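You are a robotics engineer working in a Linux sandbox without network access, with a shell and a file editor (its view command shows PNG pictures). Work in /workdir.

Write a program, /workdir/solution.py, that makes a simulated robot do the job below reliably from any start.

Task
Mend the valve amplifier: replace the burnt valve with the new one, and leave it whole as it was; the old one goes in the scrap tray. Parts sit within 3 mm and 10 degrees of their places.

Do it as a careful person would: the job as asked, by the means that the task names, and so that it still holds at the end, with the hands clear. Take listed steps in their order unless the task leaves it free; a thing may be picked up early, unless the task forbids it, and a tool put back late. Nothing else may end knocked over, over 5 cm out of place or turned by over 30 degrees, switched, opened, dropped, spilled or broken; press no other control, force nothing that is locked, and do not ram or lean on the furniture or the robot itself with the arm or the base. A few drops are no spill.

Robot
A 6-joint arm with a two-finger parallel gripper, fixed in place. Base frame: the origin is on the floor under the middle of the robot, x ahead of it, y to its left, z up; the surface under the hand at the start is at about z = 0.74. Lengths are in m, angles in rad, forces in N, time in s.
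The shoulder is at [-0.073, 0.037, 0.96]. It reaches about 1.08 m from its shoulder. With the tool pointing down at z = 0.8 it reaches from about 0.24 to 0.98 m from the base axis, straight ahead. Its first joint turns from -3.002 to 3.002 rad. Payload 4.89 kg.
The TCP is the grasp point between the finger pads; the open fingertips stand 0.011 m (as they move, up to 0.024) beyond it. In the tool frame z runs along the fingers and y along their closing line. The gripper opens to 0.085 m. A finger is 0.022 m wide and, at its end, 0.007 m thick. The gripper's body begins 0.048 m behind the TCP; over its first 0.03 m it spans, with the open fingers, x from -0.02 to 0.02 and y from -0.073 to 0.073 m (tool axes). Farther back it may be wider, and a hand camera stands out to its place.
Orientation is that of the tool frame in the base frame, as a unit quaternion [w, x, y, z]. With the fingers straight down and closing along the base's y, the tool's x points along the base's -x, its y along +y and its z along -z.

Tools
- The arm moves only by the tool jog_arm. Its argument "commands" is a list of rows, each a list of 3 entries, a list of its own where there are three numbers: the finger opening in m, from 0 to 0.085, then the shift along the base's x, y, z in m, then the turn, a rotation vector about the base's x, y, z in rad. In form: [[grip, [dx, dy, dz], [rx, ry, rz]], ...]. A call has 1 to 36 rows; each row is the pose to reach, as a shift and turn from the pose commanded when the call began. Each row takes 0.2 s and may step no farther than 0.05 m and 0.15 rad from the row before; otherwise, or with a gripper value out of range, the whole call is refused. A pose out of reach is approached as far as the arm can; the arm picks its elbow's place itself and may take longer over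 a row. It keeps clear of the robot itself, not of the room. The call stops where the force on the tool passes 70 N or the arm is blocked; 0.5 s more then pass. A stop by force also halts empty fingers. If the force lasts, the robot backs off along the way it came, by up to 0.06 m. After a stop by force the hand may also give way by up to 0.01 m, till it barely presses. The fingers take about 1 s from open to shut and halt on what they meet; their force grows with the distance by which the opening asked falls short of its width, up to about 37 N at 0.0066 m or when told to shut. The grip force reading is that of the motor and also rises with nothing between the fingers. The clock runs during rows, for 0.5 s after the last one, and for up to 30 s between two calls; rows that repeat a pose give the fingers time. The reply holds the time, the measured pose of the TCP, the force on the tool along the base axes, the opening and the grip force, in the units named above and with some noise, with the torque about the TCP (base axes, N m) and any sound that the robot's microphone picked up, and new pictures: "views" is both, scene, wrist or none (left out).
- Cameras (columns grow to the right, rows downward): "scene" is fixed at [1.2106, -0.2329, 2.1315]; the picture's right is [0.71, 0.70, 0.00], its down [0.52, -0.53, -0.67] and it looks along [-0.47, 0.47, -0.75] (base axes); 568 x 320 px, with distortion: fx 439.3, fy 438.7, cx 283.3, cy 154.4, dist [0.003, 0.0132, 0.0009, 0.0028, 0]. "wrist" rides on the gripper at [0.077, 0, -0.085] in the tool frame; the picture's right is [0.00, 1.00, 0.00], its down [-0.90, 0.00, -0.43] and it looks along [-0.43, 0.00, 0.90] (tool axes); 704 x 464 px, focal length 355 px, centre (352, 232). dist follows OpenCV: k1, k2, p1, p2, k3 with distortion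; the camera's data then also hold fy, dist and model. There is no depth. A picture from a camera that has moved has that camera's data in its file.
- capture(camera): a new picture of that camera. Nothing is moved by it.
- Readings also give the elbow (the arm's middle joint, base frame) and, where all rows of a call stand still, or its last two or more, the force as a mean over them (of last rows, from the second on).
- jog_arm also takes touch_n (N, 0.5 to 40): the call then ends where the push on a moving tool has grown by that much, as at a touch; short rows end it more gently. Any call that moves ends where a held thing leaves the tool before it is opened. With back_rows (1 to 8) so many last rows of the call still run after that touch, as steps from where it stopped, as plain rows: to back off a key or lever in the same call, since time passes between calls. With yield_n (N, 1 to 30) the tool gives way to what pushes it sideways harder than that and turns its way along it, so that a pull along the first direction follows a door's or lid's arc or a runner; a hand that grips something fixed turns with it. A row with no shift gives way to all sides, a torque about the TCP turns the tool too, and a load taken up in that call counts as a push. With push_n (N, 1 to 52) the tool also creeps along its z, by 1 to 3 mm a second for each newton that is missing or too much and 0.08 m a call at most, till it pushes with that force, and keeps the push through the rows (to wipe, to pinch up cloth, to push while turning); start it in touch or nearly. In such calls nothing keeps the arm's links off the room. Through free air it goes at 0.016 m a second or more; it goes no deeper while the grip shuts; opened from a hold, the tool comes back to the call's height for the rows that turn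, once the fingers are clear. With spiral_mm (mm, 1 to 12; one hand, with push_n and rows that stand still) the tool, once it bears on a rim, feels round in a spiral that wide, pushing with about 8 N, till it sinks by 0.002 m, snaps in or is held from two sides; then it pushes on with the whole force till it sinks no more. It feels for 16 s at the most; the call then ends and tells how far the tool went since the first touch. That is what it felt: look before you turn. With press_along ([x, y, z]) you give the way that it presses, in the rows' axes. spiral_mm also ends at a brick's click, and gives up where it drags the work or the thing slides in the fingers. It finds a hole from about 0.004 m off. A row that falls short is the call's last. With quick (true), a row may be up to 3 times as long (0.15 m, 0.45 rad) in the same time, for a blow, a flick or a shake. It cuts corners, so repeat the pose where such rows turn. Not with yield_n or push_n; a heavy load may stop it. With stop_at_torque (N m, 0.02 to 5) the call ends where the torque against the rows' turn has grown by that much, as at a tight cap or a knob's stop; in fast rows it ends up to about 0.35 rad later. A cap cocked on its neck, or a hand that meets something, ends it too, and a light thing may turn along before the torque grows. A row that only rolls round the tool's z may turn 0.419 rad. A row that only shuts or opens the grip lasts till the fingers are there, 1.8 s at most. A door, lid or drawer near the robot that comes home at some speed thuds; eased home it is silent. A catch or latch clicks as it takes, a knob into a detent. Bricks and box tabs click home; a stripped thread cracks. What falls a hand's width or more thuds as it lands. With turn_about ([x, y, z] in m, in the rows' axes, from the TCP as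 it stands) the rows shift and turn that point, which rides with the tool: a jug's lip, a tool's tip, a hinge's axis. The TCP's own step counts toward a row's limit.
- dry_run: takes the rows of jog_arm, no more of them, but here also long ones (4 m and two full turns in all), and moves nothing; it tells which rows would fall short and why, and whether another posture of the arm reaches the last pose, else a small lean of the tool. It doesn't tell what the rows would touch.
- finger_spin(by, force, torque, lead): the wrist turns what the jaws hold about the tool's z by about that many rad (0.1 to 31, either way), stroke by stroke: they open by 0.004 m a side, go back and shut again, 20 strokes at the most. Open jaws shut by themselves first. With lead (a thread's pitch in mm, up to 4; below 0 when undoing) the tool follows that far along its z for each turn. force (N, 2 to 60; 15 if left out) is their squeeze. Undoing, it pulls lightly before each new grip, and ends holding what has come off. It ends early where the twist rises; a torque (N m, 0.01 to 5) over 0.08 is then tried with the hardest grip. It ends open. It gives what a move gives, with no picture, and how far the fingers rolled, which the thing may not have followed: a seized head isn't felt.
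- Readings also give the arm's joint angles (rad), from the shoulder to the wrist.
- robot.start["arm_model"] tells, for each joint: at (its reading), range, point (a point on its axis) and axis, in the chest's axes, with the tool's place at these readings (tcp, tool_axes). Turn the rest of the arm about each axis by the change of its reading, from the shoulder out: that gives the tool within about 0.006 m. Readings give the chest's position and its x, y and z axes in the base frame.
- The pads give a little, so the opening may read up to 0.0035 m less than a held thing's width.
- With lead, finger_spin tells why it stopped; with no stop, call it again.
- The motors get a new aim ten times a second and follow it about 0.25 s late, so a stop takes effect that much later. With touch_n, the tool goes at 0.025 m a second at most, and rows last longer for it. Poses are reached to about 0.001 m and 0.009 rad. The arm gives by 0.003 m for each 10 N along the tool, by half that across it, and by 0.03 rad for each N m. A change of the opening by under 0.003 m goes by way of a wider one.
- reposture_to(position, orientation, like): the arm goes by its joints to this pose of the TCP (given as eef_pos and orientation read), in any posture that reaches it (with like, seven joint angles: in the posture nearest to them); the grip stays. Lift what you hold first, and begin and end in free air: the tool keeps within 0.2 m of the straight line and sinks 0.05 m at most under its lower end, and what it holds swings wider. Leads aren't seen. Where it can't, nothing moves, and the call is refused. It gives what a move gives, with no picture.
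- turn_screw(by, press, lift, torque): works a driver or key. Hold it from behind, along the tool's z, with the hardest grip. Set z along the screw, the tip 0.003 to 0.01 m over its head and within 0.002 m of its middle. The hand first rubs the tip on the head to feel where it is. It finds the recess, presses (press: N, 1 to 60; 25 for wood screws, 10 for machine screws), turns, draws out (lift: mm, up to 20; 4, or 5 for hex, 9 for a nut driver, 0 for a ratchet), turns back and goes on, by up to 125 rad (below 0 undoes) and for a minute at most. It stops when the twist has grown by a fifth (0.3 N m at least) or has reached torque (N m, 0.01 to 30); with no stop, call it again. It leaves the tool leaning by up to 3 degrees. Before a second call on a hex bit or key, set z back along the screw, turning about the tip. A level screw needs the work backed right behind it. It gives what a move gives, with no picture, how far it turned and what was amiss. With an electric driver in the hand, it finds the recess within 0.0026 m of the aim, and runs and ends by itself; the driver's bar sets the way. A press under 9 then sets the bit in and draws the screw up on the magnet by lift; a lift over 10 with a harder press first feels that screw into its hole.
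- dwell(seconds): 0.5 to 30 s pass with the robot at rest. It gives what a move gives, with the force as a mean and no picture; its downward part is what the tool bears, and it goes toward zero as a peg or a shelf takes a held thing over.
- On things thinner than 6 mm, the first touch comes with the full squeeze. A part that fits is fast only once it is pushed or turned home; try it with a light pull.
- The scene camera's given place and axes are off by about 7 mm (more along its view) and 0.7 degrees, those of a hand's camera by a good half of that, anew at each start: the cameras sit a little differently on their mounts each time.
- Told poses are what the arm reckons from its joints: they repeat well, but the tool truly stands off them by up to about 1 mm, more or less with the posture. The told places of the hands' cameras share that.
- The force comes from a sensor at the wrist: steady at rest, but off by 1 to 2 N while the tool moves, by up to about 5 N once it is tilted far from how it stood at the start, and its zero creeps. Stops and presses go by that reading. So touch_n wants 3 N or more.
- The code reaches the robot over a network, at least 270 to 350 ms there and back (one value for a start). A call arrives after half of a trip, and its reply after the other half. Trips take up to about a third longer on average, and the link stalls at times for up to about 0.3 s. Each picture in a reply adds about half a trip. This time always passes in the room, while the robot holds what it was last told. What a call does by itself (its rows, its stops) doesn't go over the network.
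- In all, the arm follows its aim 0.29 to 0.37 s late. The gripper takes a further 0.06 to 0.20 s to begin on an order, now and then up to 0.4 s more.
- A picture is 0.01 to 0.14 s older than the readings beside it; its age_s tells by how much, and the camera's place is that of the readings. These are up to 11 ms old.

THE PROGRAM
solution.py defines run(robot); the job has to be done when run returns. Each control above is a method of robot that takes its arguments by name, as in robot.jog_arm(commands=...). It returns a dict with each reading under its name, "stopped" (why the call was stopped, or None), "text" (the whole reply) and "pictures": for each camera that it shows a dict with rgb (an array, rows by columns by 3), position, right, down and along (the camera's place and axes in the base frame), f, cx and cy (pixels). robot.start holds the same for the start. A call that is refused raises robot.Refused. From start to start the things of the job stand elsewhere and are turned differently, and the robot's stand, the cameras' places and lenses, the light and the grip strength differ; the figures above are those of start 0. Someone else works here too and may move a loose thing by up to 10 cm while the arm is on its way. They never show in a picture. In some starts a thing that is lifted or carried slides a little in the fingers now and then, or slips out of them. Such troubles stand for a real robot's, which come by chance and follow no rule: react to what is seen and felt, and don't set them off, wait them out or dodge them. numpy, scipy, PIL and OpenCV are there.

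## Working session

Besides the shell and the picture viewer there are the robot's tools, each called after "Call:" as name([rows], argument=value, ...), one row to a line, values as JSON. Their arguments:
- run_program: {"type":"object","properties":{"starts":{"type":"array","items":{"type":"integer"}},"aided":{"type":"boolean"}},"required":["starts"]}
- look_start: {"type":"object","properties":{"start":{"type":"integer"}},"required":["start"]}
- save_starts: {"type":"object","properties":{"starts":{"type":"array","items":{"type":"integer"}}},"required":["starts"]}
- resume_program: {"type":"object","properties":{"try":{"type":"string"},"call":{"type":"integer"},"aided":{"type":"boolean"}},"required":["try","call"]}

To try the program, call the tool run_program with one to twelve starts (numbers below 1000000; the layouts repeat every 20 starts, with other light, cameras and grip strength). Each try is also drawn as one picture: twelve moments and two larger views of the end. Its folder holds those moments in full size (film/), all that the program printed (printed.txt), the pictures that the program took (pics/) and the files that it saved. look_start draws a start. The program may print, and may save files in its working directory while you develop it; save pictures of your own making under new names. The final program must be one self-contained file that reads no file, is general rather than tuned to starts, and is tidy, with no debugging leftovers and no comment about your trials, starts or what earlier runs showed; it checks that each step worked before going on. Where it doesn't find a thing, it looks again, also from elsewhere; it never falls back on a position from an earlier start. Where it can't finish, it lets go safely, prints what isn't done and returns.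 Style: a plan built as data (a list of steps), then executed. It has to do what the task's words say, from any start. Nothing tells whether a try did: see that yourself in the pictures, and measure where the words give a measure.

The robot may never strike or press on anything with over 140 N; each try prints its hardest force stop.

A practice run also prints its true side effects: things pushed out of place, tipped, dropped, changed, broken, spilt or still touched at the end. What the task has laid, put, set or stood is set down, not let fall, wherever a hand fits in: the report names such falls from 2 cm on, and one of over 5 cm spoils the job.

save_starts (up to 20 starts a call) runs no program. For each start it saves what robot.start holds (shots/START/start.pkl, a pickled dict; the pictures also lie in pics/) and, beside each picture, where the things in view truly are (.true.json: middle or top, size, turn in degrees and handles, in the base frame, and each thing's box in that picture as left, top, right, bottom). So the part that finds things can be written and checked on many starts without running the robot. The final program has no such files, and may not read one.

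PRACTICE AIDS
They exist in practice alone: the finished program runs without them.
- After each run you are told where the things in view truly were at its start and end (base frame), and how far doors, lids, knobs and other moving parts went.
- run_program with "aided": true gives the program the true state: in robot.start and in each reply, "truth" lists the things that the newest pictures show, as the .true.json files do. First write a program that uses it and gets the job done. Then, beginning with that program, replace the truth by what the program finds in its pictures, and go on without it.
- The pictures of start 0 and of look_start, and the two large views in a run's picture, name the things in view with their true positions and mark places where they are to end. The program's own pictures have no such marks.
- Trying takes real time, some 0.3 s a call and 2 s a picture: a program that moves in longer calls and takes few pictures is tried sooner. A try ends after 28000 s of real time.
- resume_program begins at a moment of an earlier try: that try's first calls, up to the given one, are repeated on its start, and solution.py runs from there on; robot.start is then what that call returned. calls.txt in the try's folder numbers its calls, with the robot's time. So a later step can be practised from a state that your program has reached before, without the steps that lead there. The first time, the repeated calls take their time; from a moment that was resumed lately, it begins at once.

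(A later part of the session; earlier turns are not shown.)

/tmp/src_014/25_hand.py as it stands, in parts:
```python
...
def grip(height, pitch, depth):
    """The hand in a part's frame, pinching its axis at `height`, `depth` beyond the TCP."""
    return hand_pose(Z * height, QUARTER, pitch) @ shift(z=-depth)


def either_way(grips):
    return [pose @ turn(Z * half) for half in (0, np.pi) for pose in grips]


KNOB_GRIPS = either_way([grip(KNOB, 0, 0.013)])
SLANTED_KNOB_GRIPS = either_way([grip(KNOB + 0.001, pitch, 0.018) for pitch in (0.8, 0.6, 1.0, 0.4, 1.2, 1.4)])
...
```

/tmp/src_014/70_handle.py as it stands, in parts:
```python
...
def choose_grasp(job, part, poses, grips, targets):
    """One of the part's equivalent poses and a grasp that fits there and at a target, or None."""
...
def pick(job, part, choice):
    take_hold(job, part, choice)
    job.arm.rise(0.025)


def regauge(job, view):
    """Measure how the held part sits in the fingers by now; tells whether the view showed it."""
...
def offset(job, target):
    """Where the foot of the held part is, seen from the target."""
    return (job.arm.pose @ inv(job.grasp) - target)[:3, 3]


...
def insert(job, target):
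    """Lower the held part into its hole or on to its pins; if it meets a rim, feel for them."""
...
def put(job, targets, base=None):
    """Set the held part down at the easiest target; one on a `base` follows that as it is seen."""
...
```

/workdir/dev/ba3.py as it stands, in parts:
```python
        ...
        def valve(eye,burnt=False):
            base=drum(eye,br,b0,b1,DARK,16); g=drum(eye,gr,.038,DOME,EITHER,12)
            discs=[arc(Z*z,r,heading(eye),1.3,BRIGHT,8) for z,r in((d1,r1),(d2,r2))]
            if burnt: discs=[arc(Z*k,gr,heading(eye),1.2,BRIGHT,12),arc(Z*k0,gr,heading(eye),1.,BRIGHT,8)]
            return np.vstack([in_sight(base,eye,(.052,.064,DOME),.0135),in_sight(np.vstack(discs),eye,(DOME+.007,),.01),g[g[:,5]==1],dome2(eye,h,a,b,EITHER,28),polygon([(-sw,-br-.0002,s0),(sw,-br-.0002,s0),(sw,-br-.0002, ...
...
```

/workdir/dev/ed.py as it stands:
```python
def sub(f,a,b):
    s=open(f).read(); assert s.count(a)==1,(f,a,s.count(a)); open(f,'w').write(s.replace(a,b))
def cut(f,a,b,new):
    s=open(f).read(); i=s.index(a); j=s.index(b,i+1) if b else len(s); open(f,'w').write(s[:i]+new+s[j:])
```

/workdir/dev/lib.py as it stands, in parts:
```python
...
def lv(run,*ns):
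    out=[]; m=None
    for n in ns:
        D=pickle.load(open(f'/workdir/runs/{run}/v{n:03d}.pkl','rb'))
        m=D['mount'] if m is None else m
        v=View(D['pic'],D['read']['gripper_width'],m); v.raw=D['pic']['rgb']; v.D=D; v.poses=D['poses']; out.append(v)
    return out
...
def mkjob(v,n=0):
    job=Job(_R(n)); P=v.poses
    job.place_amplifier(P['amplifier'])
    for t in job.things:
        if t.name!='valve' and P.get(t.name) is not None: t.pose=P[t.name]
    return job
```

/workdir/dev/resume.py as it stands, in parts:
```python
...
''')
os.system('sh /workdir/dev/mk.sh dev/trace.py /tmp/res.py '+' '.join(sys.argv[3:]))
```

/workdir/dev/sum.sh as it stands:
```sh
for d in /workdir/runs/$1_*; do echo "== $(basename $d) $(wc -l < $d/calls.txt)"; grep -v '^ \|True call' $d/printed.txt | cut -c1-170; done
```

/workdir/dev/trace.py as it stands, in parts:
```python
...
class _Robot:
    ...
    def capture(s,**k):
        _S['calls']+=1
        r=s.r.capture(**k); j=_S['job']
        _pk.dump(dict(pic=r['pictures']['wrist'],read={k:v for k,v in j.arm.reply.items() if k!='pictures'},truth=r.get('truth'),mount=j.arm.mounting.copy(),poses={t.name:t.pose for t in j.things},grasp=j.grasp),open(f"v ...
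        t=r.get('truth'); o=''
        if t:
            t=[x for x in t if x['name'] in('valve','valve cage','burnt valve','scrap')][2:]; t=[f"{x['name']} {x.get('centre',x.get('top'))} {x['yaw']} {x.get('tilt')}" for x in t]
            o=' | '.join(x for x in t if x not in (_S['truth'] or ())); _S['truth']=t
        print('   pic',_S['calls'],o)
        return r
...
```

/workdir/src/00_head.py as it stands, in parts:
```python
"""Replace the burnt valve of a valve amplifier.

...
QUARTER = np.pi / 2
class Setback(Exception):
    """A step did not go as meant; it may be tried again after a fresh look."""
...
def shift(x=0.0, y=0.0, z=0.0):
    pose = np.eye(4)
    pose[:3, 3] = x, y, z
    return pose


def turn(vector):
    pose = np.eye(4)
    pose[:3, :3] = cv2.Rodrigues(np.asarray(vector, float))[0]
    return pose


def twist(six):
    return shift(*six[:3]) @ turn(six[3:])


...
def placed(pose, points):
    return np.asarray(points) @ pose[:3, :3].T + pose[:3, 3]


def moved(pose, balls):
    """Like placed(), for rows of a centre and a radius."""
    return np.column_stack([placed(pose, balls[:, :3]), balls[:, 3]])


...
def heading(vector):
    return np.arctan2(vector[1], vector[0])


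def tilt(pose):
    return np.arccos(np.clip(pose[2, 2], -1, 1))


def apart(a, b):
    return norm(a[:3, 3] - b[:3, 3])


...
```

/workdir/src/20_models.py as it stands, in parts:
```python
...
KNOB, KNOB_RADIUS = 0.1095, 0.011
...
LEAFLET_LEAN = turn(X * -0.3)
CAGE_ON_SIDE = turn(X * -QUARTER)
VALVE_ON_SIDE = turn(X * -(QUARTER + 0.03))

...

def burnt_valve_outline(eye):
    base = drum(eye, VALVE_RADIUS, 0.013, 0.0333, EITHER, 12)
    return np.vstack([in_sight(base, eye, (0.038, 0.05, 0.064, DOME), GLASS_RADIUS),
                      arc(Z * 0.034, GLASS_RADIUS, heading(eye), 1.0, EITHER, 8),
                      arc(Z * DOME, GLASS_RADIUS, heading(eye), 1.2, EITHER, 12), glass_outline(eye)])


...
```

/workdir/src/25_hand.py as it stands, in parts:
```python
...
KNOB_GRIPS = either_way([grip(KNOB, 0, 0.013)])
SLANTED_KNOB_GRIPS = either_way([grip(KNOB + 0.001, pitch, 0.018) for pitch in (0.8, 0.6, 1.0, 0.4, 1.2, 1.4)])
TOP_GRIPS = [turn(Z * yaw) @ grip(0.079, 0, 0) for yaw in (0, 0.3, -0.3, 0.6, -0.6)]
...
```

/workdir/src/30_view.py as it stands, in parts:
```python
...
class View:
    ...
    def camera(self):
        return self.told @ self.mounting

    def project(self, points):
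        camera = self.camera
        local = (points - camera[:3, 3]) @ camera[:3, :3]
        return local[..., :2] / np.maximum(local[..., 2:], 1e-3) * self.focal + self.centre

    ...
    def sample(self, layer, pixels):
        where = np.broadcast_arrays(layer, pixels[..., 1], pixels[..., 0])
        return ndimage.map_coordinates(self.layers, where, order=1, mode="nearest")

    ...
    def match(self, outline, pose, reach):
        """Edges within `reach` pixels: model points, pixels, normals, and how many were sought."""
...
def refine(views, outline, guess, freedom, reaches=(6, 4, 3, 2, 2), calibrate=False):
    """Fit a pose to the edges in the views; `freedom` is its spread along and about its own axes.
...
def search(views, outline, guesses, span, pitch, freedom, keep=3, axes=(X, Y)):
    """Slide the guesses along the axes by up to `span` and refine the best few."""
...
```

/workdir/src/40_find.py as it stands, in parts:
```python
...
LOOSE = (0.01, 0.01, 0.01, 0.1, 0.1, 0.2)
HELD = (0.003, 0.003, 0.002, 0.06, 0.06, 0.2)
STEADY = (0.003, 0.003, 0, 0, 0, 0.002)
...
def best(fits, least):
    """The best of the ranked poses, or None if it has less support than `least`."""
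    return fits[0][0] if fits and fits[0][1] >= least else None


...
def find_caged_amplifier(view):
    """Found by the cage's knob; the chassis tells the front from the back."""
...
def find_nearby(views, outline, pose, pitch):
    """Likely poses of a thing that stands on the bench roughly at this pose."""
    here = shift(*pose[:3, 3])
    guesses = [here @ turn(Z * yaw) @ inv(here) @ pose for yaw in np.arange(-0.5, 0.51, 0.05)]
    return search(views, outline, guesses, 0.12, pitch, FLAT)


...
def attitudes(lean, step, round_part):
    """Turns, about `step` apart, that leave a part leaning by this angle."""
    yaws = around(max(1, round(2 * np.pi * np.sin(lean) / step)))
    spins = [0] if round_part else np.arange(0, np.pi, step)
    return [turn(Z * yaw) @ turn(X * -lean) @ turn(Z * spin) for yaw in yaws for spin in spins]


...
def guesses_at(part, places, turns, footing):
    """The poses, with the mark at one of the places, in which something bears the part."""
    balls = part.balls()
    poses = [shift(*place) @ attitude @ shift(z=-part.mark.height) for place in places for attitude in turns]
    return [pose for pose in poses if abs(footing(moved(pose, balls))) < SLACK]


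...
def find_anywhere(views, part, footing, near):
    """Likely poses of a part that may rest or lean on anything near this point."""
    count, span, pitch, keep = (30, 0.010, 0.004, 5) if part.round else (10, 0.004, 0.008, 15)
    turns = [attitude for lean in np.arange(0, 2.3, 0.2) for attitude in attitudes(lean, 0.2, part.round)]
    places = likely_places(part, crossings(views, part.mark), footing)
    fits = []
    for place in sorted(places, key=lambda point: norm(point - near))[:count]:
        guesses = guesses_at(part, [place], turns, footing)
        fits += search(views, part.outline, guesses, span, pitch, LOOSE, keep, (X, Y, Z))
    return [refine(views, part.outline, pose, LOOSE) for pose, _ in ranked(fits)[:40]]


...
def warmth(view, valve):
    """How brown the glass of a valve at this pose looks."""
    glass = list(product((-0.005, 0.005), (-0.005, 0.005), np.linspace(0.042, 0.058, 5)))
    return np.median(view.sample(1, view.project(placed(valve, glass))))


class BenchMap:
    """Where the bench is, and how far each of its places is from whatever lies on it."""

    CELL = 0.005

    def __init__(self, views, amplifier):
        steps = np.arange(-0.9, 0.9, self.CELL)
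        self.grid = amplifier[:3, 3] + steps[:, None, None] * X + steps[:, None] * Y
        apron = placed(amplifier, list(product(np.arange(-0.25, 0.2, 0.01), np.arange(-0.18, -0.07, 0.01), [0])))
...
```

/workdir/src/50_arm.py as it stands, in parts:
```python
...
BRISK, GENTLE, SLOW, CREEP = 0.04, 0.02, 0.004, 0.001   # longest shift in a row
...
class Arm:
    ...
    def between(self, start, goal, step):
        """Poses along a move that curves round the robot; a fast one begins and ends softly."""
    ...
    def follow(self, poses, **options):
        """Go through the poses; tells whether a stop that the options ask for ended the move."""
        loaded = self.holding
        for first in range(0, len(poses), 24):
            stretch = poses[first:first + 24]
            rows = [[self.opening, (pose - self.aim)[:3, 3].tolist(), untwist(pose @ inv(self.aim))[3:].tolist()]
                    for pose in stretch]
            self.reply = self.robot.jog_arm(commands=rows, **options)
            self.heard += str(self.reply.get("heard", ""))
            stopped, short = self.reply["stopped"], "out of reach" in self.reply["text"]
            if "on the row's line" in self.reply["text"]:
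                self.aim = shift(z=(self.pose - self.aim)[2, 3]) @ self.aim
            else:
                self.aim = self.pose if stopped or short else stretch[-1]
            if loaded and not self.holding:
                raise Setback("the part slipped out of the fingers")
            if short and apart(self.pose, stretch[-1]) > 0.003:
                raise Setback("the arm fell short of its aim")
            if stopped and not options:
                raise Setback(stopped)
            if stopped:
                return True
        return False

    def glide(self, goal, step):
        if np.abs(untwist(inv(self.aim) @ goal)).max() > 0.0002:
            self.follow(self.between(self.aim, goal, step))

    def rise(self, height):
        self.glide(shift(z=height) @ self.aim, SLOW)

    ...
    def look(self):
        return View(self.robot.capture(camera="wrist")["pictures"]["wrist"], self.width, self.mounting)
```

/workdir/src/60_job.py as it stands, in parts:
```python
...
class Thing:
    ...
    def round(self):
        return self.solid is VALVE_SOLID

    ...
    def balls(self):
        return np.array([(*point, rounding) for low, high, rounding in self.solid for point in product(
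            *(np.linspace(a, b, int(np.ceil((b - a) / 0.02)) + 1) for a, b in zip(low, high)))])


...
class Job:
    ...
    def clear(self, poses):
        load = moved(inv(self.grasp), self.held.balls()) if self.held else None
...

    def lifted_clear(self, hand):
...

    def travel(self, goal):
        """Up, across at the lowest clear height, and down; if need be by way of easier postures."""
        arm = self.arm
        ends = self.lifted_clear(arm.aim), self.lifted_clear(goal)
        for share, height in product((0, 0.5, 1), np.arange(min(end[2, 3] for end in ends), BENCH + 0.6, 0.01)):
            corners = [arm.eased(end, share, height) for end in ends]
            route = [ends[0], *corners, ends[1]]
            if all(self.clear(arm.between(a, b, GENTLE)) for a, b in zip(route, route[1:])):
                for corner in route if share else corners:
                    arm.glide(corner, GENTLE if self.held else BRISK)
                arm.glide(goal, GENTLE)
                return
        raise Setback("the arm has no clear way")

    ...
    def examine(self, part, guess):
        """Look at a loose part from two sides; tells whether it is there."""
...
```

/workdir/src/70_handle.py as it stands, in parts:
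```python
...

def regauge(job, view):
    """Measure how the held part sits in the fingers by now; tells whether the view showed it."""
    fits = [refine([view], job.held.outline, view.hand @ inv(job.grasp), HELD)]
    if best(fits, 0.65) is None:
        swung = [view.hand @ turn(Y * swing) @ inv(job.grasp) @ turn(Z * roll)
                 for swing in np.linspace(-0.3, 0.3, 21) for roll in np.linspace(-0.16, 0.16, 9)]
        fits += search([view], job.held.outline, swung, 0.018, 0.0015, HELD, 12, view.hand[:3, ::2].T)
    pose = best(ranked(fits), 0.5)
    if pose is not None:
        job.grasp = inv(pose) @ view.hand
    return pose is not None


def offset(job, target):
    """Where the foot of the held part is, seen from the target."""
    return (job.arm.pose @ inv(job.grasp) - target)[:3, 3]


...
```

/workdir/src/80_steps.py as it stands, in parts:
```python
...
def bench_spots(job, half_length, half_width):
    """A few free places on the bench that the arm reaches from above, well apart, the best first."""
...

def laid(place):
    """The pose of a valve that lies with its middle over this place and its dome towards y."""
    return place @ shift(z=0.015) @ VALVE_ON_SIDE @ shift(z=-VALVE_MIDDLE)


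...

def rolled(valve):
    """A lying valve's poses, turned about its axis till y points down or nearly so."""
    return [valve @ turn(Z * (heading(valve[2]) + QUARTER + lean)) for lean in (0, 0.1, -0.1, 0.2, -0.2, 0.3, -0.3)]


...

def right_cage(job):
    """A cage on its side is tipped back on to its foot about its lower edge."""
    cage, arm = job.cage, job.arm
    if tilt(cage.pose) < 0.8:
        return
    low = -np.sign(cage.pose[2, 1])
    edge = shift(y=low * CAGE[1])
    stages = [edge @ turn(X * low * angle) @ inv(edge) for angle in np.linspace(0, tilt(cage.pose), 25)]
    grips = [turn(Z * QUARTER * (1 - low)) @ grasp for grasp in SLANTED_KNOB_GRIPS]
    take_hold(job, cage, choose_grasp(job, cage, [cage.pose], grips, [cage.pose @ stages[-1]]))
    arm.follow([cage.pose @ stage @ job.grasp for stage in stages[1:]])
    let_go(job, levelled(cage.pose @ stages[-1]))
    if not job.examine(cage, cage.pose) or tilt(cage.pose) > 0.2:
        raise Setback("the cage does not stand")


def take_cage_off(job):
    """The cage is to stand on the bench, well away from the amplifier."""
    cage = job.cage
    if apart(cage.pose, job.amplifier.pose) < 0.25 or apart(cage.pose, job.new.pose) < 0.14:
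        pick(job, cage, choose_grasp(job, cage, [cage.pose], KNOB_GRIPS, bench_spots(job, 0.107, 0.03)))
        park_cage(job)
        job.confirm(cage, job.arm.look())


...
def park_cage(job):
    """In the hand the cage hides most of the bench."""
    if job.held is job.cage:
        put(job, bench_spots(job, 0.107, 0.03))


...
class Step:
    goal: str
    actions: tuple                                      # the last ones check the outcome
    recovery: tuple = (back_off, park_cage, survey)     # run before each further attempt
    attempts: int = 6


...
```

```bash
cd /workdir && python3 - <<'E'
import sys; sys.path.insert(0,'/workdir/dev')
from ed import *
cut('src/40_find.py','    glass = list(product((-0.005','class BenchMap','''    facing = valve @ turn(Z * heading(placed(inv(valve), view.camera[:3, 3])))
    glass = list(product([0.013], (-0.005, 0, 0.005), np.linspace(0.04, 0.06, 6)))
    return np.median(view.sample(1, view.project(placed(facing, glass))))


''')
E
cat > /tmp/u.py <<'E'
exec(open('/workdir/dev/lib.py').read())
vs=lv('014_start118',145,147,149); job=mkjob(vs[0]); part=job.new; job.map=BenchMap(vs,job.amplifier.pose); job.valves.pop()
mid=np.array([0.268,0.441,0.771]); ok=partial(job.footing,vs,part)
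p=twist(np.array([258.8, 476.3, 793.2, -19.1, 149.8, -80.5])/[1000,1000,1000,57.3,57.3,57.3]); print(ok(moved(p,part.balls())),tilt(p))
_r=ranked
def ranked(f):
    r=_r(f)
    print(len(r),[(i,round(float(s),3),round(1000*norm(placed(q,Z*.046)-mid)),round(57*np.arccos(min(1,q[:3,2]@p[:3,2])))) for i,(q,s) in enumerate(r) if i<6 or (q[:3,2]@p[:3,2]>0.98)][:12])
    return r
search(vs,valve_outline,[p],0,0.004,LOOSE)
search(vs,valve_outline,[p],0,0.002,LOOSE)
turns = [attitude for lean in np.arange(0, 2.3, 0.2) for attitude in attitudes(lean, 0.2, part.round)]
G=guesses_at(part,[mid+[-0.012,0.017,0]],turns,ok)
search(vs,valve_outline,G,0.010,0.004,LOOSE,5,(X,Y,Z))
search(vs,valve_outline,G,0.010,0.0025,LOOSE,5,(X,Y,Z))
t=time.time();search(vs,valve_outline,G,0.010,0.004,LOOSE,60,(X,Y,Z));print(time.time()-t)
E
OMP_NUM_THREADS=1 python3 /tmp/u.py
```

```text
-0.005151442241984879 2.1508817801835374
1 [(0, 0.024, 4, 0)]
1 [(0, 0.502, 4, 0)]
1 [(0, 0.028, 4, 0)]
1 [(0, 0.502, 4, 0)]
204 [(0, 0.025, 41, 165), (1, 0.024, 41, 177), (2, 0.023, 41, 170), (3, 0.023, 41, 167), (4, 0.022, 42, 162), (5, 0.021, 41, 165), (8, 0.02, 8, 9)]
5 [(0, 0.377, 42, 177), (1, 0.377, 42, 174), (2, 0.337, 42, 171), (3, 0.332, 41, 173), (4, 0.31, 41, 169)]
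204 [(0, 0.026, 43, 177), (1, 0.024, 41, 167), (2, 0.023, 4, 9), (3, 0.023, 43, 168), (4, 0.022, 41, 170), (5, 0.021, 42, 163)]
5 [(0, 0.52, 4, 0), (1, 0.389, 43, 177), (2, 0.374, 41, 177), (3, 0.37, 42, 175), (4, 0.339, 41, 173)]
204 [(0, 0.025, 41, 165), (1, 0.024, 41, 177), (2, 0.023, 41, 170), (3, 0.023, 41, 167), (4, 0.022, 42, 162), (5, 0.021, 41, 165), (8, 0.02, 8, 9)]
60 [(0, 0.513, 4, 0), (1, 0.405, 3, 7), (2, 0.405, 3, 12), (3, 0.389, 43, 177), (4, 0.377, 42, 177), (5, 0.377, 42, 174), (12, 0.308, 6, 11)]
2.2371068000793457
```

```bash
cd /workdir && python3 - <<'E'
import sys; sys.path.insert(0,'/workdir/dev')
from ed import *
f='src/40_find.py'
sub(f,'count, span, pitch, keep = (30, 0.010, 0.004, 5) if part.round else (10, 0.004, 0.008, 15)','count, span, pitch = (25, 0.010, 0.004) if part.round else (10, 0.004, 0.008)')
sub(f,'LOOSE, keep, (X, Y, Z))','LOOSE, 20, (X, Y, Z))')

f='src/50_arm.py'
sub(f,'            if loaded and not self.holding:\n','            if loaded and (not self.holding or "left the tool" in self.reply["text"]):\n')

f='src/60_job.py'
cut(f,'    def travel(self, goal):','        for share, height in product','''    def low_run(self, start, goal):
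        """How far a load gets from `start` towards `goal` on the level, stopping well short of what is in its way."""
        way = self.arm.between(start, shift(z=(start - goal)[2, 3]) @ goal, SLOW)
        free = list(takewhile(lambda pose: self.clear([pose]), way))
        if len(free) < len(way):
            free = [pose for pose in free if apart(pose, free[-1]) > 0.04]
        return free[-1] if free else start

    def travel(self, goal):
        """Up, across at the lowest clear height, and down; if need be by way of easier postures.

        A load stays low for as much of the way as it can, so that it would not fall far.
        """
        arm = self.arm
        first, last = self.lifted_clear(arm.aim), self.lifted_clear(goal)
        ends = [first, last]
        if self.held:
            lower = int(last[2, 3] < first[2, 3])
            ends[lower] = self.low_run(ends[lower], ends[1 - lower])
''')
sub(f,'''                for corner in route if share else corners:
                    arm.glide(corner, GENTLE if self.held else BRISK)
''','''                for corner in [first, *route, last] if share or self.held else corners:
                    arm.glide(corner, GENTLE if self.held else BRISK)
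''')

f='src/70_handle.py'
cut(f,'def regauge(','def offset(','''def regauge(job, view):
    """Measure how the held part sits in the fingers by now; tells whether the view showed it."""
    part = job.held
    fits = [refine([view], part.outline, view.hand @ inv(job.grasp), HELD)]
    if best(fits, 0.65) is None:
        pinch = shift(z=0.015)
        swing, twists = (0.4, [0]) if part.round else (1.2, np.linspace(-0.16, 0.16, 9))
        swung = [view.hand @ pinch @ turn(Y * angle) @ inv(job.grasp @ pinch) @ turn(Z * spin)
                 for angle in np.arange(-swing, swing, 0.03) for spin in twists]
        fits += search([view], part.outline, swung, 0.018, 0.0012, HELD, 20, view.hand[:3, ::2].T)
    pose = best(ranked(fits), 0.45)
    if pose is not None:
        job.grasp = inv(pose) @ view.hand
    return pose is not None


''')

f='src/25_hand.py'
sub(f,'SLANTED_KNOB_GRIPS = either_way([grip(KNOB + 0.001, pitch, 0.018) for pitch in (0.8, 0.6, 1.0, 0.4, 1.2, 1.4)])',
      'SLANTED_KNOB_GRIPS = [grip(KNOB + 0.001, pitch, 0.017) @ turn(Z * half)\n                      for pitch in np.arange(0.2, 1.5, 0.2) for half in (0, np.pi)]')

f='src/80_steps.py'
cut(f,'def right_cage','def take_cage_off','''def right_cage(job):
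    """A cage that lies or leans is lifted by its knob, left to swing, and stood on the bench."""
    cage = job.cage
    if tilt(cage.pose) > 0.12:
        grips = KNOB_GRIPS + [inv(cage.pose) @ rolled(cage.pose)[0] @ grasp for grasp in SLANTED_KNOB_GRIPS]
        pick(job, cage, choose_grasp(job, cage, [cage.pose], grips, cage_spots(job)))
        job.arm.rise(KNOB * np.sin(tilt(cage.pose)))
        regauge(job, job.arm.look())
        park_cage(job)
        if not job.examine(cage, cage.pose) or tilt(cage.pose) > 0.12:
            raise Setback("the cage does not stand")


''')
sub(f,'def laid(place)','''def cage_spots(job):
    spots = bench_spots(job, 0.107, 0.03)
    return [spot @ turn(Z * half) for half in (0, np.pi) for spot in spots]


def laid(place)''')
sub(f,'KNOB_GRIPS, bench_spots(job, 0.107, 0.03)))','KNOB_GRIPS, cage_spots(job)))')
sub(f,'put(job, bench_spots(job, 0.107, 0.03))','put(job, cage_spots(job))')
sub(f,'''def rolled(valve):
    """A lying valve's poses, turned about its axis till y points down or nearly so."""
    return [valve @ turn(Z * (heading(valve[2]) + QUARTER + lean))''','''def rolled(pose):
    """A lying part's poses, turned about its axis till y points down or nearly so."""
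    return [pose @ turn(Z * (heading(pose[2]) + QUARTER + lean))''')
sub(f,'    attempts: int = 6','    attempts: int = 10')
sub('src/20_models.py','CAGE_ON_SIDE = turn(X * -QUARTER)\n','')
E
grep -n "CAGE_ON_SIDE\|find_burnt_socket\|admits" src/*.py; sed -n '/def low_run/,/def look_from/p' src/60_job.py; OMP_NUM_THREADS=1 python3 /tmp/ev2.py all
```

```text
    def low_run(self, start, goal):
        """How far a load gets from `start` towards `goal` on the level, stopping well short of what is in its way."""
        way = self.arm.between(start, shift(z=(start - goal)[2, 3]) @ goal, SLOW)
        free = list(takewhile(lambda pose: self.clear([pose]), way))
        if len(free) < len(way):
            free = [pose for pose in free if apart(pose, free[-1]) > 0.04]
        return free[-1] if free else start

    def travel(self, goal):
        """Up, across at the lowest clear height, and down; if need be by way of easier postures.

        A load stays low for as much of the way as it can, so that it would not fall far.
        """
        arm = self.arm
        first, last = self.lifted_clear(arm.aim), self.lifted_clear(goal)
        ends = [first, last]
        if self.held:
            lower = int(last[2, 3] < first[2, 3])
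            ends[lower] = self.low_run(ends[lower], ends[1 - lower])
        for share, height in product((0, 0.5, 1), np.arange(min(end[2, 3] for end in ends), BENCH + 0.6, 0.01)):
            corners = [arm.eased(end, share, height) for end in ends]
            route = [ends[0], *corners, ends[1]]
            if all(self.clear(arm.between(a, b, GENTLE)) for a, b in zip(route, route[1:])):
                for corner in [first, *route, last] if share or self.held else corners:
                    arm.glide(corner, GENTLE if self.held else BRISK)
                arm.glide(goal, GENTLE)
                return
        raise Setback("the arm has no clear way")

    def look_from(self, hand):
014_start100 cage | T (0.58, 1) F 0.22 14s | T (0.71, 3) F 0.43 37s [1, 3]
014_start118 burnt | T None F 0.00 2s | T (0.78, 1) F 0.00 19s [2, 1]
014_start118 burnt | T None F 0.00 2s | T (0.75, 2) F 0.00 22s [2, 1]
014_start118 new | T None F 0.23 3s | T (0.49, 4) F 0.39 20s [1, 1]
014_start118 burnt | T (0.62, 3) F 0.50 2s | T (0.62, 1) F 0.48 23s [1, 1]
012_start1 new | T (0.51, 3) F 0.26 5s [1, 1]
012_start11 new | T (0.55, 1) F 0.31 6s [0, 1]
012_start13 new | T (0.52, 1) F 0.30 5s [2, 2]
012_start15 new | T (0.62, 2) F 0.42 5s [2, 1]
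012_start17 new | T (0.59, 1) F 0.28 5s [2, 1]
012_start2 new | T (0.52, 0) F 0.30 3s [3, 1]
012_start5 new | T (0.54, 2) F 0.28 5s [3, 1]
012_start8 new | T (0.6, 3) F 0.21 5s [4, 2]
014_start100 new | T (0.52, 2) F 0.27 4s [1, 2]
014_start101 new | T (0.48, 3) F 0.28 6s [2, 1]
014_start103 new | T (0.6, 1) F 0.27 4s [1, 1]
014_start106 new | T (0.57, 1) F 0.32 7s [4, 2]
014_start107 new | T (0.53, 4) F 0.34 5s [5, 2]
014_start109 new | T (0.55, 2) F 0.26 5s [4, 1]
014_start110 new | T (0.57, 2) F 0.32 5s [2, 3]
014_start112 new | T (0.53, 0) F 0.26 5s [3, 1]
014_start114 new | T (0.6, 0) F 0.31 5s [2, 0]
014_start116 new | T (0.63, 1) F 0.26 5s [2, 0]
014_start118 new | T (0.6, 1) F 0.28 4s [1, 1]
014_start119 new | T (0.57, 1) F 0.24 4s [2, 1]
```

```bash
cd /workdir && cat > /tmp/ev3.py <<'E'
exec(open('/workdir/dev/lib.py').read())
import re
from multiprocessing import Pool
def one(a):
    run,n,kind=a; v,=lv(run,n); job=mkjob(v); job.held={'cage':job.cage,'valve':job.new,'burnt_valve':job.burnt}[kind]; job.grasp=v.D['grasp']
    t=[x for x in v.D['truth'] if x['name']=={'valve':'valve','burnt_valve':'burnt valve','cage':'valve cage'}[kind]][-1]; mid=Z*(0.0577 if kind=='cage' else 0.046)
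    e0=(placed(v.hand@inv(job.grasp),mid)-t['centre'])*1000; t0=time.process_time()
    ok=regauge(job,v); p=v.hand@inv(job.grasp); e=(placed(p,mid)-t['centre'])*1000; s=refine([v],job.held.outline,p,HELD,(2,))[1]; dt=time.process_time()-t0
    if dt>0.3 or norm(e)>3.5 or not ok: return f'{run} {n} {kind} {ok} {s:.2f} before {e0.round(1)} after {e.round(1)} tilt {np.degrees(tilt(p)):.0f}/{t["tilt"]} {dt:.0f}s'
J=[]
for run in sorted(glob.glob('runs/01[124]_*')):
    for l in open(run+'/printed.txt'):
        m=re.match(r'   pic (\d+)',l)
        if m: n=int(m[1])
        m=re.match(r'  fit regauge (\w+)',l)
        if m and (run[5:],n,m[1]) not in J: J.append((run[5:],n,m[1]))
J+=[('018_start119',77,'cage')]
print(len(J))
for r in Pool().imap(one,J):
    if r: print(r)
def two(run):
    txt=open(run+'/printed.txt').read(); run=run[5:]; ns=[int(x) for x in re.findall(r'pic (\d+)',txt)]; o=run
    for n in ns[:2]:
        v,=lv(run,n); p=find_caged_amplifier(v); t=[x for x in v.D['truth'] if x['name']=='valve cage'][0]
        o+=' '+str(None if p is None else (round(norm(p[:2,3]-t['centre'][:2])*1000),round(57*heading(p[:3,0]))))
    vs=lv(run,*[int(x) for x in re.findall(r'pic (\d+)',txt[txt.index('> survey'):])[:3]]); A=vs[0].poses['amplifier']
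    return o+f" amp {refine(vs,caged_amplifier_outline,A,STEADY,(3,2))[1]:.2f} leaf {find_nearby(vs, leaflet_outline, A @ shift(y=0.2) @ LEAFLET_LEAN, 0.008)[0][1]:.2f}"
for r in Pool().imap(two,sorted(glob.glob('runs/01[24]_*'))): print(r)
E
OMP_NUM_THREADS=1 python3 /tmp/ev3.py
```

```text
157
011_start15 35 valve True 0.64 before [ 2.3  1.3 -1.1] after [ 1.5  3.6 -3.7] tilt 89/91 0s
011_start15 57 valve True 0.61 before [ 0.8 -1.7  0.2] after [ 1.7 -1.5  1. ] tilt 2/0 0s
011_start15 102 burnt_valve True 0.77 before [ 1.8 -0.9 -0. ] after [ 1.9 -1.1 -1.6] tilt 87/91 0s
011_start15 156 cage True 0.85 before [1.6 0.6 8.5] after [ 1.4  0.2 -1.2] tilt 0/0 11s
011_start15 161 cage True 0.88 before [  1.9 -15.2  12.3] after [ 1.5  0.6 -0.4] tilt 8/8 11s
011_start15 165 cage True 0.90 before [  1.5 -15.1  12.3] after [ 1.   0.3 -0.5] tilt 8/8 10s
011_start15 169 cage True 0.88 before [  1.6 -14.6  12.3] after [ 1.2  0.2 -0.5] tilt 7/7 11s
011_start15 173 cage True 0.92 before [  2.  -13.8  12.7] after [ 1.6  0.4 -0.2] tilt 7/7 10s
011_start15 177 cage True 0.90 before [  1.5 -12.9  12.8] after [ 1.1  0.6 -0.1] tilt 6/6 11s
011_start15 181 cage True 0.87 before [  1.9 -12.7  12.9] after [ 1.5  0.  -0.1] tilt 5/5 11s
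011_start15 185 cage True 0.87 before [  2.  -11.5  11.9] after [ 1.6  0.5 -1.1] tilt 4/5 11s
011_start15 189 cage True 0.90 before [  2.4 -11.4  12.8] after [ 2.   0.1 -0.3] tilt 4/4 11s
011_start4 35 valve True 0.63 before [ 1.2  0.3 -0.6] after [ 0.7  1.5 -1.4] tilt 92/92 0s
012_start1 95 burnt_valve True 0.70 before [ 1.  -0.2 -0.1] after [ 1.4 -1.4 -0.4] tilt 88/92 0s
012_start15 35 valve True 0.62 before [ 1.4  1.1 -0.4] after [ 0.8  1.5 -0.7] tilt 91/92 0s
012_start15 57 valve True 0.59 before [ 0.5 -1.2  0.2] after [ 1.4 -1.5  0.7] tilt 2/0 0s
012_start15 163 cage True 0.88 before [ 1.7 -0.2  8.8] after [ 1.1 -0.2 -0.4] tilt 0/0 11s
012_start17 59 cage True 0.73 before [ 1.4 -1.9  1.5] after [ 0.4 -0.3 -0.8] tilt 0/1 12s
012_start17 81 burnt_valve True 0.69 before [ 0.7 -0.6  0.3] after [ 0.   0.2 -1.6] tilt 88/92 0s
012_start17 142 cage True 0.73 before [ 0.3 -3.5  1.9] after [ 0.4 -0.8 -0.9] tilt 0/1 11s
012_start17 176 cage True 0.72 before [-0.5 -4.7  1.9] after [ 0.4 -0.4 -0.8] tilt 1/0 11s
012_start2 36 cage True 0.73 before [-1.3 -5.4  2. ] after [-0.8 -0.2 -0.9] tilt 1/1 11s
012_start2 58 burnt_valve True 0.69 before [-0.9  0.3 -3.1] after [-1.4  0.1 -0.7] tilt 89/92 0s
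012_start2 111 cage True 0.86 before [ 0.   1.4 13.8] after [ 0.4  0.  -0.8] tilt 1/1 13s
014_start100 58 burnt_valve True 0.71 before [ 1.  -0.8  1.7] after [ 1.8 -2.6 -1.7] tilt 87/92 0s
014_start100 93 valve True 0.69 before [-0.2 -1.   3.3] after [ 0.7 -1.8  3.6] tilt 1/0 0s
014_start100 96 valve True 0.75 before [ 0.4 -1.8  4.3] after [-0.   0.1  0.2] tilt 1/2 0s
014_start101 92 burnt_valve True 0.77 before [ 1.  -1.  -0.3] after [ 1.9 -1.5 -1.6] tilt 88/92 0s
014_start110 37 cage True 0.80 before [ 2.9 -6.   1.3] after [ 1.4 -1.  -1.3] tilt 1/1 12s
014_start110 59 burnt_valve True 0.69 before [ 1.1 -0.6  0.7] after [ 1.1 -0.9 -1. ] tilt 88/91 0s
014_start112 77 burnt_valve True 0.69 before [-1.  -0.4 -1.9] after [-0.6 -1.7 -0.7] tilt 89/92 0s
014_start114 57 burnt_valve True 0.74 before [ 1.3 -0.   1.5] after [ 2.   0.5 -1.1] tilt 88/92 0s
014_start118 37 cage True 0.75 before [ 1.9  0.1 -0.6] after [ 0.6  0.3 -0.4] tilt 0/0 12s
014_start118 123 valve True 0.71 before [1.  1.1 4.4] after [ 0.8 -1.1  3. ] tilt 1/0 0s
014_start118 132 valve True 0.79 before [-0.8  6.2  3.8] after [0.4 0.2 2.4] tilt 14/15 0s
018_start119 77 cage True 0.90 before [ 2.  -3.9 17.6] after [ 1.4 -0.2 -1.1] tilt 65/65 11s
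012_start1 (9, 0) (6, 0) amp 0.84 leaf 0.74
012_start11 (10, 0) (9, 0) amp 0.81 leaf 0.70
012_start13 (3, 0) (2, 0) amp 0.86 leaf 0.55
012_start15 (5, 0) (6, 0) amp 0.84 leaf 0.46
012_start17 (3, 0) (2, 0) amp 0.79 leaf 0.70
012_start2 (5, 0) (4, 0) amp 0.80 leaf 0.86
012_start5 (1, 1) (1, 1) amp 0.81 leaf 0.90
012_start8 (3, 0) (2, 0) amp 0.84 leaf 0.71
014_start100 (2, 0) (1, 0) amp 0.80 leaf 0.34
014_start101 (2, 0) (1, 0) amp 0.83 leaf 0.75
014_start103 (8, 0) (7, 0) amp 0.82 leaf 0.66
014_start106 (8, 0) (8, 0) amp 0.81 leaf 0.61
014_start107 (6, 0) (7, 0) amp 0.78 leaf 0.76
014_start109 (6, 0) (5, 0) amp 0.82 leaf 0.40
014_start110 (3, 0) (4, 0) amp 0.85 leaf 0.73
014_start112 (3, 0) (2, 0) amp 0.84 leaf 0.76
014_start114 (3, 0) (3, 0) amp 0.80 leaf 0.88
014_start116 (2, 0) (2, 0) amp 0.84 leaf 0.63
014_start118 (5, 0) (3, 0) amp 0.84 leaf 0.77
014_start119 (3, 0) (2, 0) amp 0.86 leaf 0.84
```

```bash
cd /workdir && ls src dev && wc -l src/*.py && cat dev/mk.sh && cat dev/trace.py && cat dev/sum.sh
```

```text
dev:
aided1.py
ba.py
ba2.py
ba3.py
base.py
cal.pkl
cal0.pkl
ed.py
geo.py
lib.py
mk.sh
mont.py
pad.py
pr.py
resume.py
sum.sh
trace.py

src:
00_head.py
10_outline.py
20_models.py
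25_hand.py
30_view.py
40_find.py
50_arm.py
60_job.py
70_handle.py
80_steps.py
   90 src/00_head.py
   74 src/10_outline.py
  127 src/20_models.py
   58 src/25_hand.py
  148 src/30_view.py
  218 src/40_find.py
  131 src/50_arm.py
  262 src/60_job.py
  146 src/70_handle.py
  242 src/80_steps.py
 1496 total
cd /workdir; cat src/*.py $@ > solution.py; python3 -c "import ast;ast.parse(open('/workdir/solution.py').read())" && python3 solution.py && wc -l solution.py


# ---- development tracing (never part of the final file)
import warnings; warnings.simplefilter('ignore')
import pickle as _pk, time as _tm, traceback as _tb
np.set_printoptions(precision=4,suppress=True,linewidth=200)
_S=dict(n=0,calls=0,truth=None,job=None)
def _U(p): return None if p is None else (untwist(p)*[1000,1000,1000,57.3,57.3,57.3]).round(1).tolist()
def _H(p): return np.r_[p[:3,3]*1000,np.degrees(hand_angles(p))].round(1).tolist()
class _Robot:
    def __init__(s,r): s.r=r; s.start=r.start; s.Refused=r.Refused
    def jog_arm(s,**k):
        _S['calls']+=1
        r=s.r.jog_arm(**k); w,*q=r['orientation']; p=shift(*r['eef_pos'])@turn(Rotation.from_quat([*q,w]).as_rotvec())
        print('   jog',_S['calls'],'t',r['t'],len(k['commands']),k.get('touch_n',''),_H(p),'w',r['gripper_width'],r['grasp_force'],'F',r.get('mean force',r['force']),r.get('heard',''),(r['stopped'] or '')[:40])
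        return r
    def capture(s,**k):
        _S['calls']+=1
        r=s.r.capture(**k); j=_S['job']
        _pk.dump(dict(pic=r['pictures']['wrist'],read={k:v for k,v in j.arm.reply.items() if k!='pictures'},truth=r.get('truth'),mount=j.arm.mounting.copy(),poses={t.name:t.pose for t in j.things},grasp=j.grasp),open(f"v{_S['calls']:03d}.pkl",'wb'))
        t=r.get('truth'); o=''
        if t:
            t=[x for x in t if x['name'] in('valve','valve cage','burnt valve','scrap')][2:]; t=[f"{x['name']} {x.get('centre',x.get('top'))} {x['yaw']} {x.get('tilt')}" for x in t]
            o=' | '.join(x for x in t if x not in (_S['truth'] or ())); _S['truth']=t
        print('   pic',_S['calls'],o)
        return r
    def __getattr__(s,n):
        _S['calls']+=1
        return getattr(s.r,n)
def _wrapf(name):
    f=globals()[name]
    def g(*a,**k):
        t=_tm.process_time(); r=f(*a,**k); c=_tb.extract_stack()[-2].name
        if name=='refine':
            if c not in('search','find_caged_amplifier') and _tb.extract_stack()[-3].name not in('search','find_caged_amplifier'): print('  fit',c,a[1].__name__[:-8],round(r[1],2),_U(r[0]),'d',_U(inv(a[2])@r[0]))
        elif name=='search': print('  search',a[1].__name__[:-8],len(a[2]),[(_U(p)[:3],round(float(s),2)) for p,s in r[:2]],round(_tm.process_time()-t,1))
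        elif name=='choose_grasp': print('  choose',a[1].name,r and (_H(r[0]@r[1]),_H(r[1])),round(_tm.process_time()-t,1))
        elif name=='carry_out': print('STEP',a[1].goal,r,'call',_S['calls'])
        return r
    globals()[name]=g
for _n in('refine','search','choose_grasp','carry_out'): _wrapf(_n)
_init=Job.__init__
def _ji(s,r): _init(s,r); _S['job']=s
Job.__init__=_ji
def _snap(f):
    def g(job):
        r=job.arm.robot; job.arm.robot=None; m=job.map; job.map=None
        st=dict(things={k:[(t.pose,t.seat,t.fitted) for t in (v if isinstance(v,list) else [v])] for k,v in vars(job).items() if k in('amplifier','cage','valves','burnt','new','tray','stand','leaflet')},
            held=job.held and job.held.name,grasp=job.grasp,failures=job.failures,aim=job.arm.aim,opening=job.arm.opening,mount=job.arm.mounting,action=f.__name__,step=_S.get('step'),
            map=m and dict(middle=m.middle,rim=m.rim,room=m.room.astype('f2'),g0=m.grid[0,0]))
        job.arm.robot=r; job.map=m
        if _S.get('snapped')!=_S['calls']: _pk.dump(st,open(f"s{_S['calls']:03d}.pkl",'wb'))
        _S['snapped']=_S['calls']
        print(' >',f.__name__,_S['calls'])
        return f(job)
    g.__name__=f.__name__
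    return g
for _s in PLAN+[GIVE_UP]: _s.actions=tuple(map(_snap,_s.actions)); _s.recovery=tuple(map(_snap,_s.recovery))
_co=carry_out
def carry_out(job,step):
    _S['step']=step.goal
    return _co(job,step)
_run=run
def run(robot):
    try: _run(_Robot(robot))
    except Exception: print(_tb.format_exc()); raise
    finally: print(' '*3000)
for d in /workdir/runs/$1_*; do echo "== $(basename $d) $(wc -l < $d/calls.txt)"; grep -v '^ \|True call' $d/printed.txt | cut -c1-170; done
```

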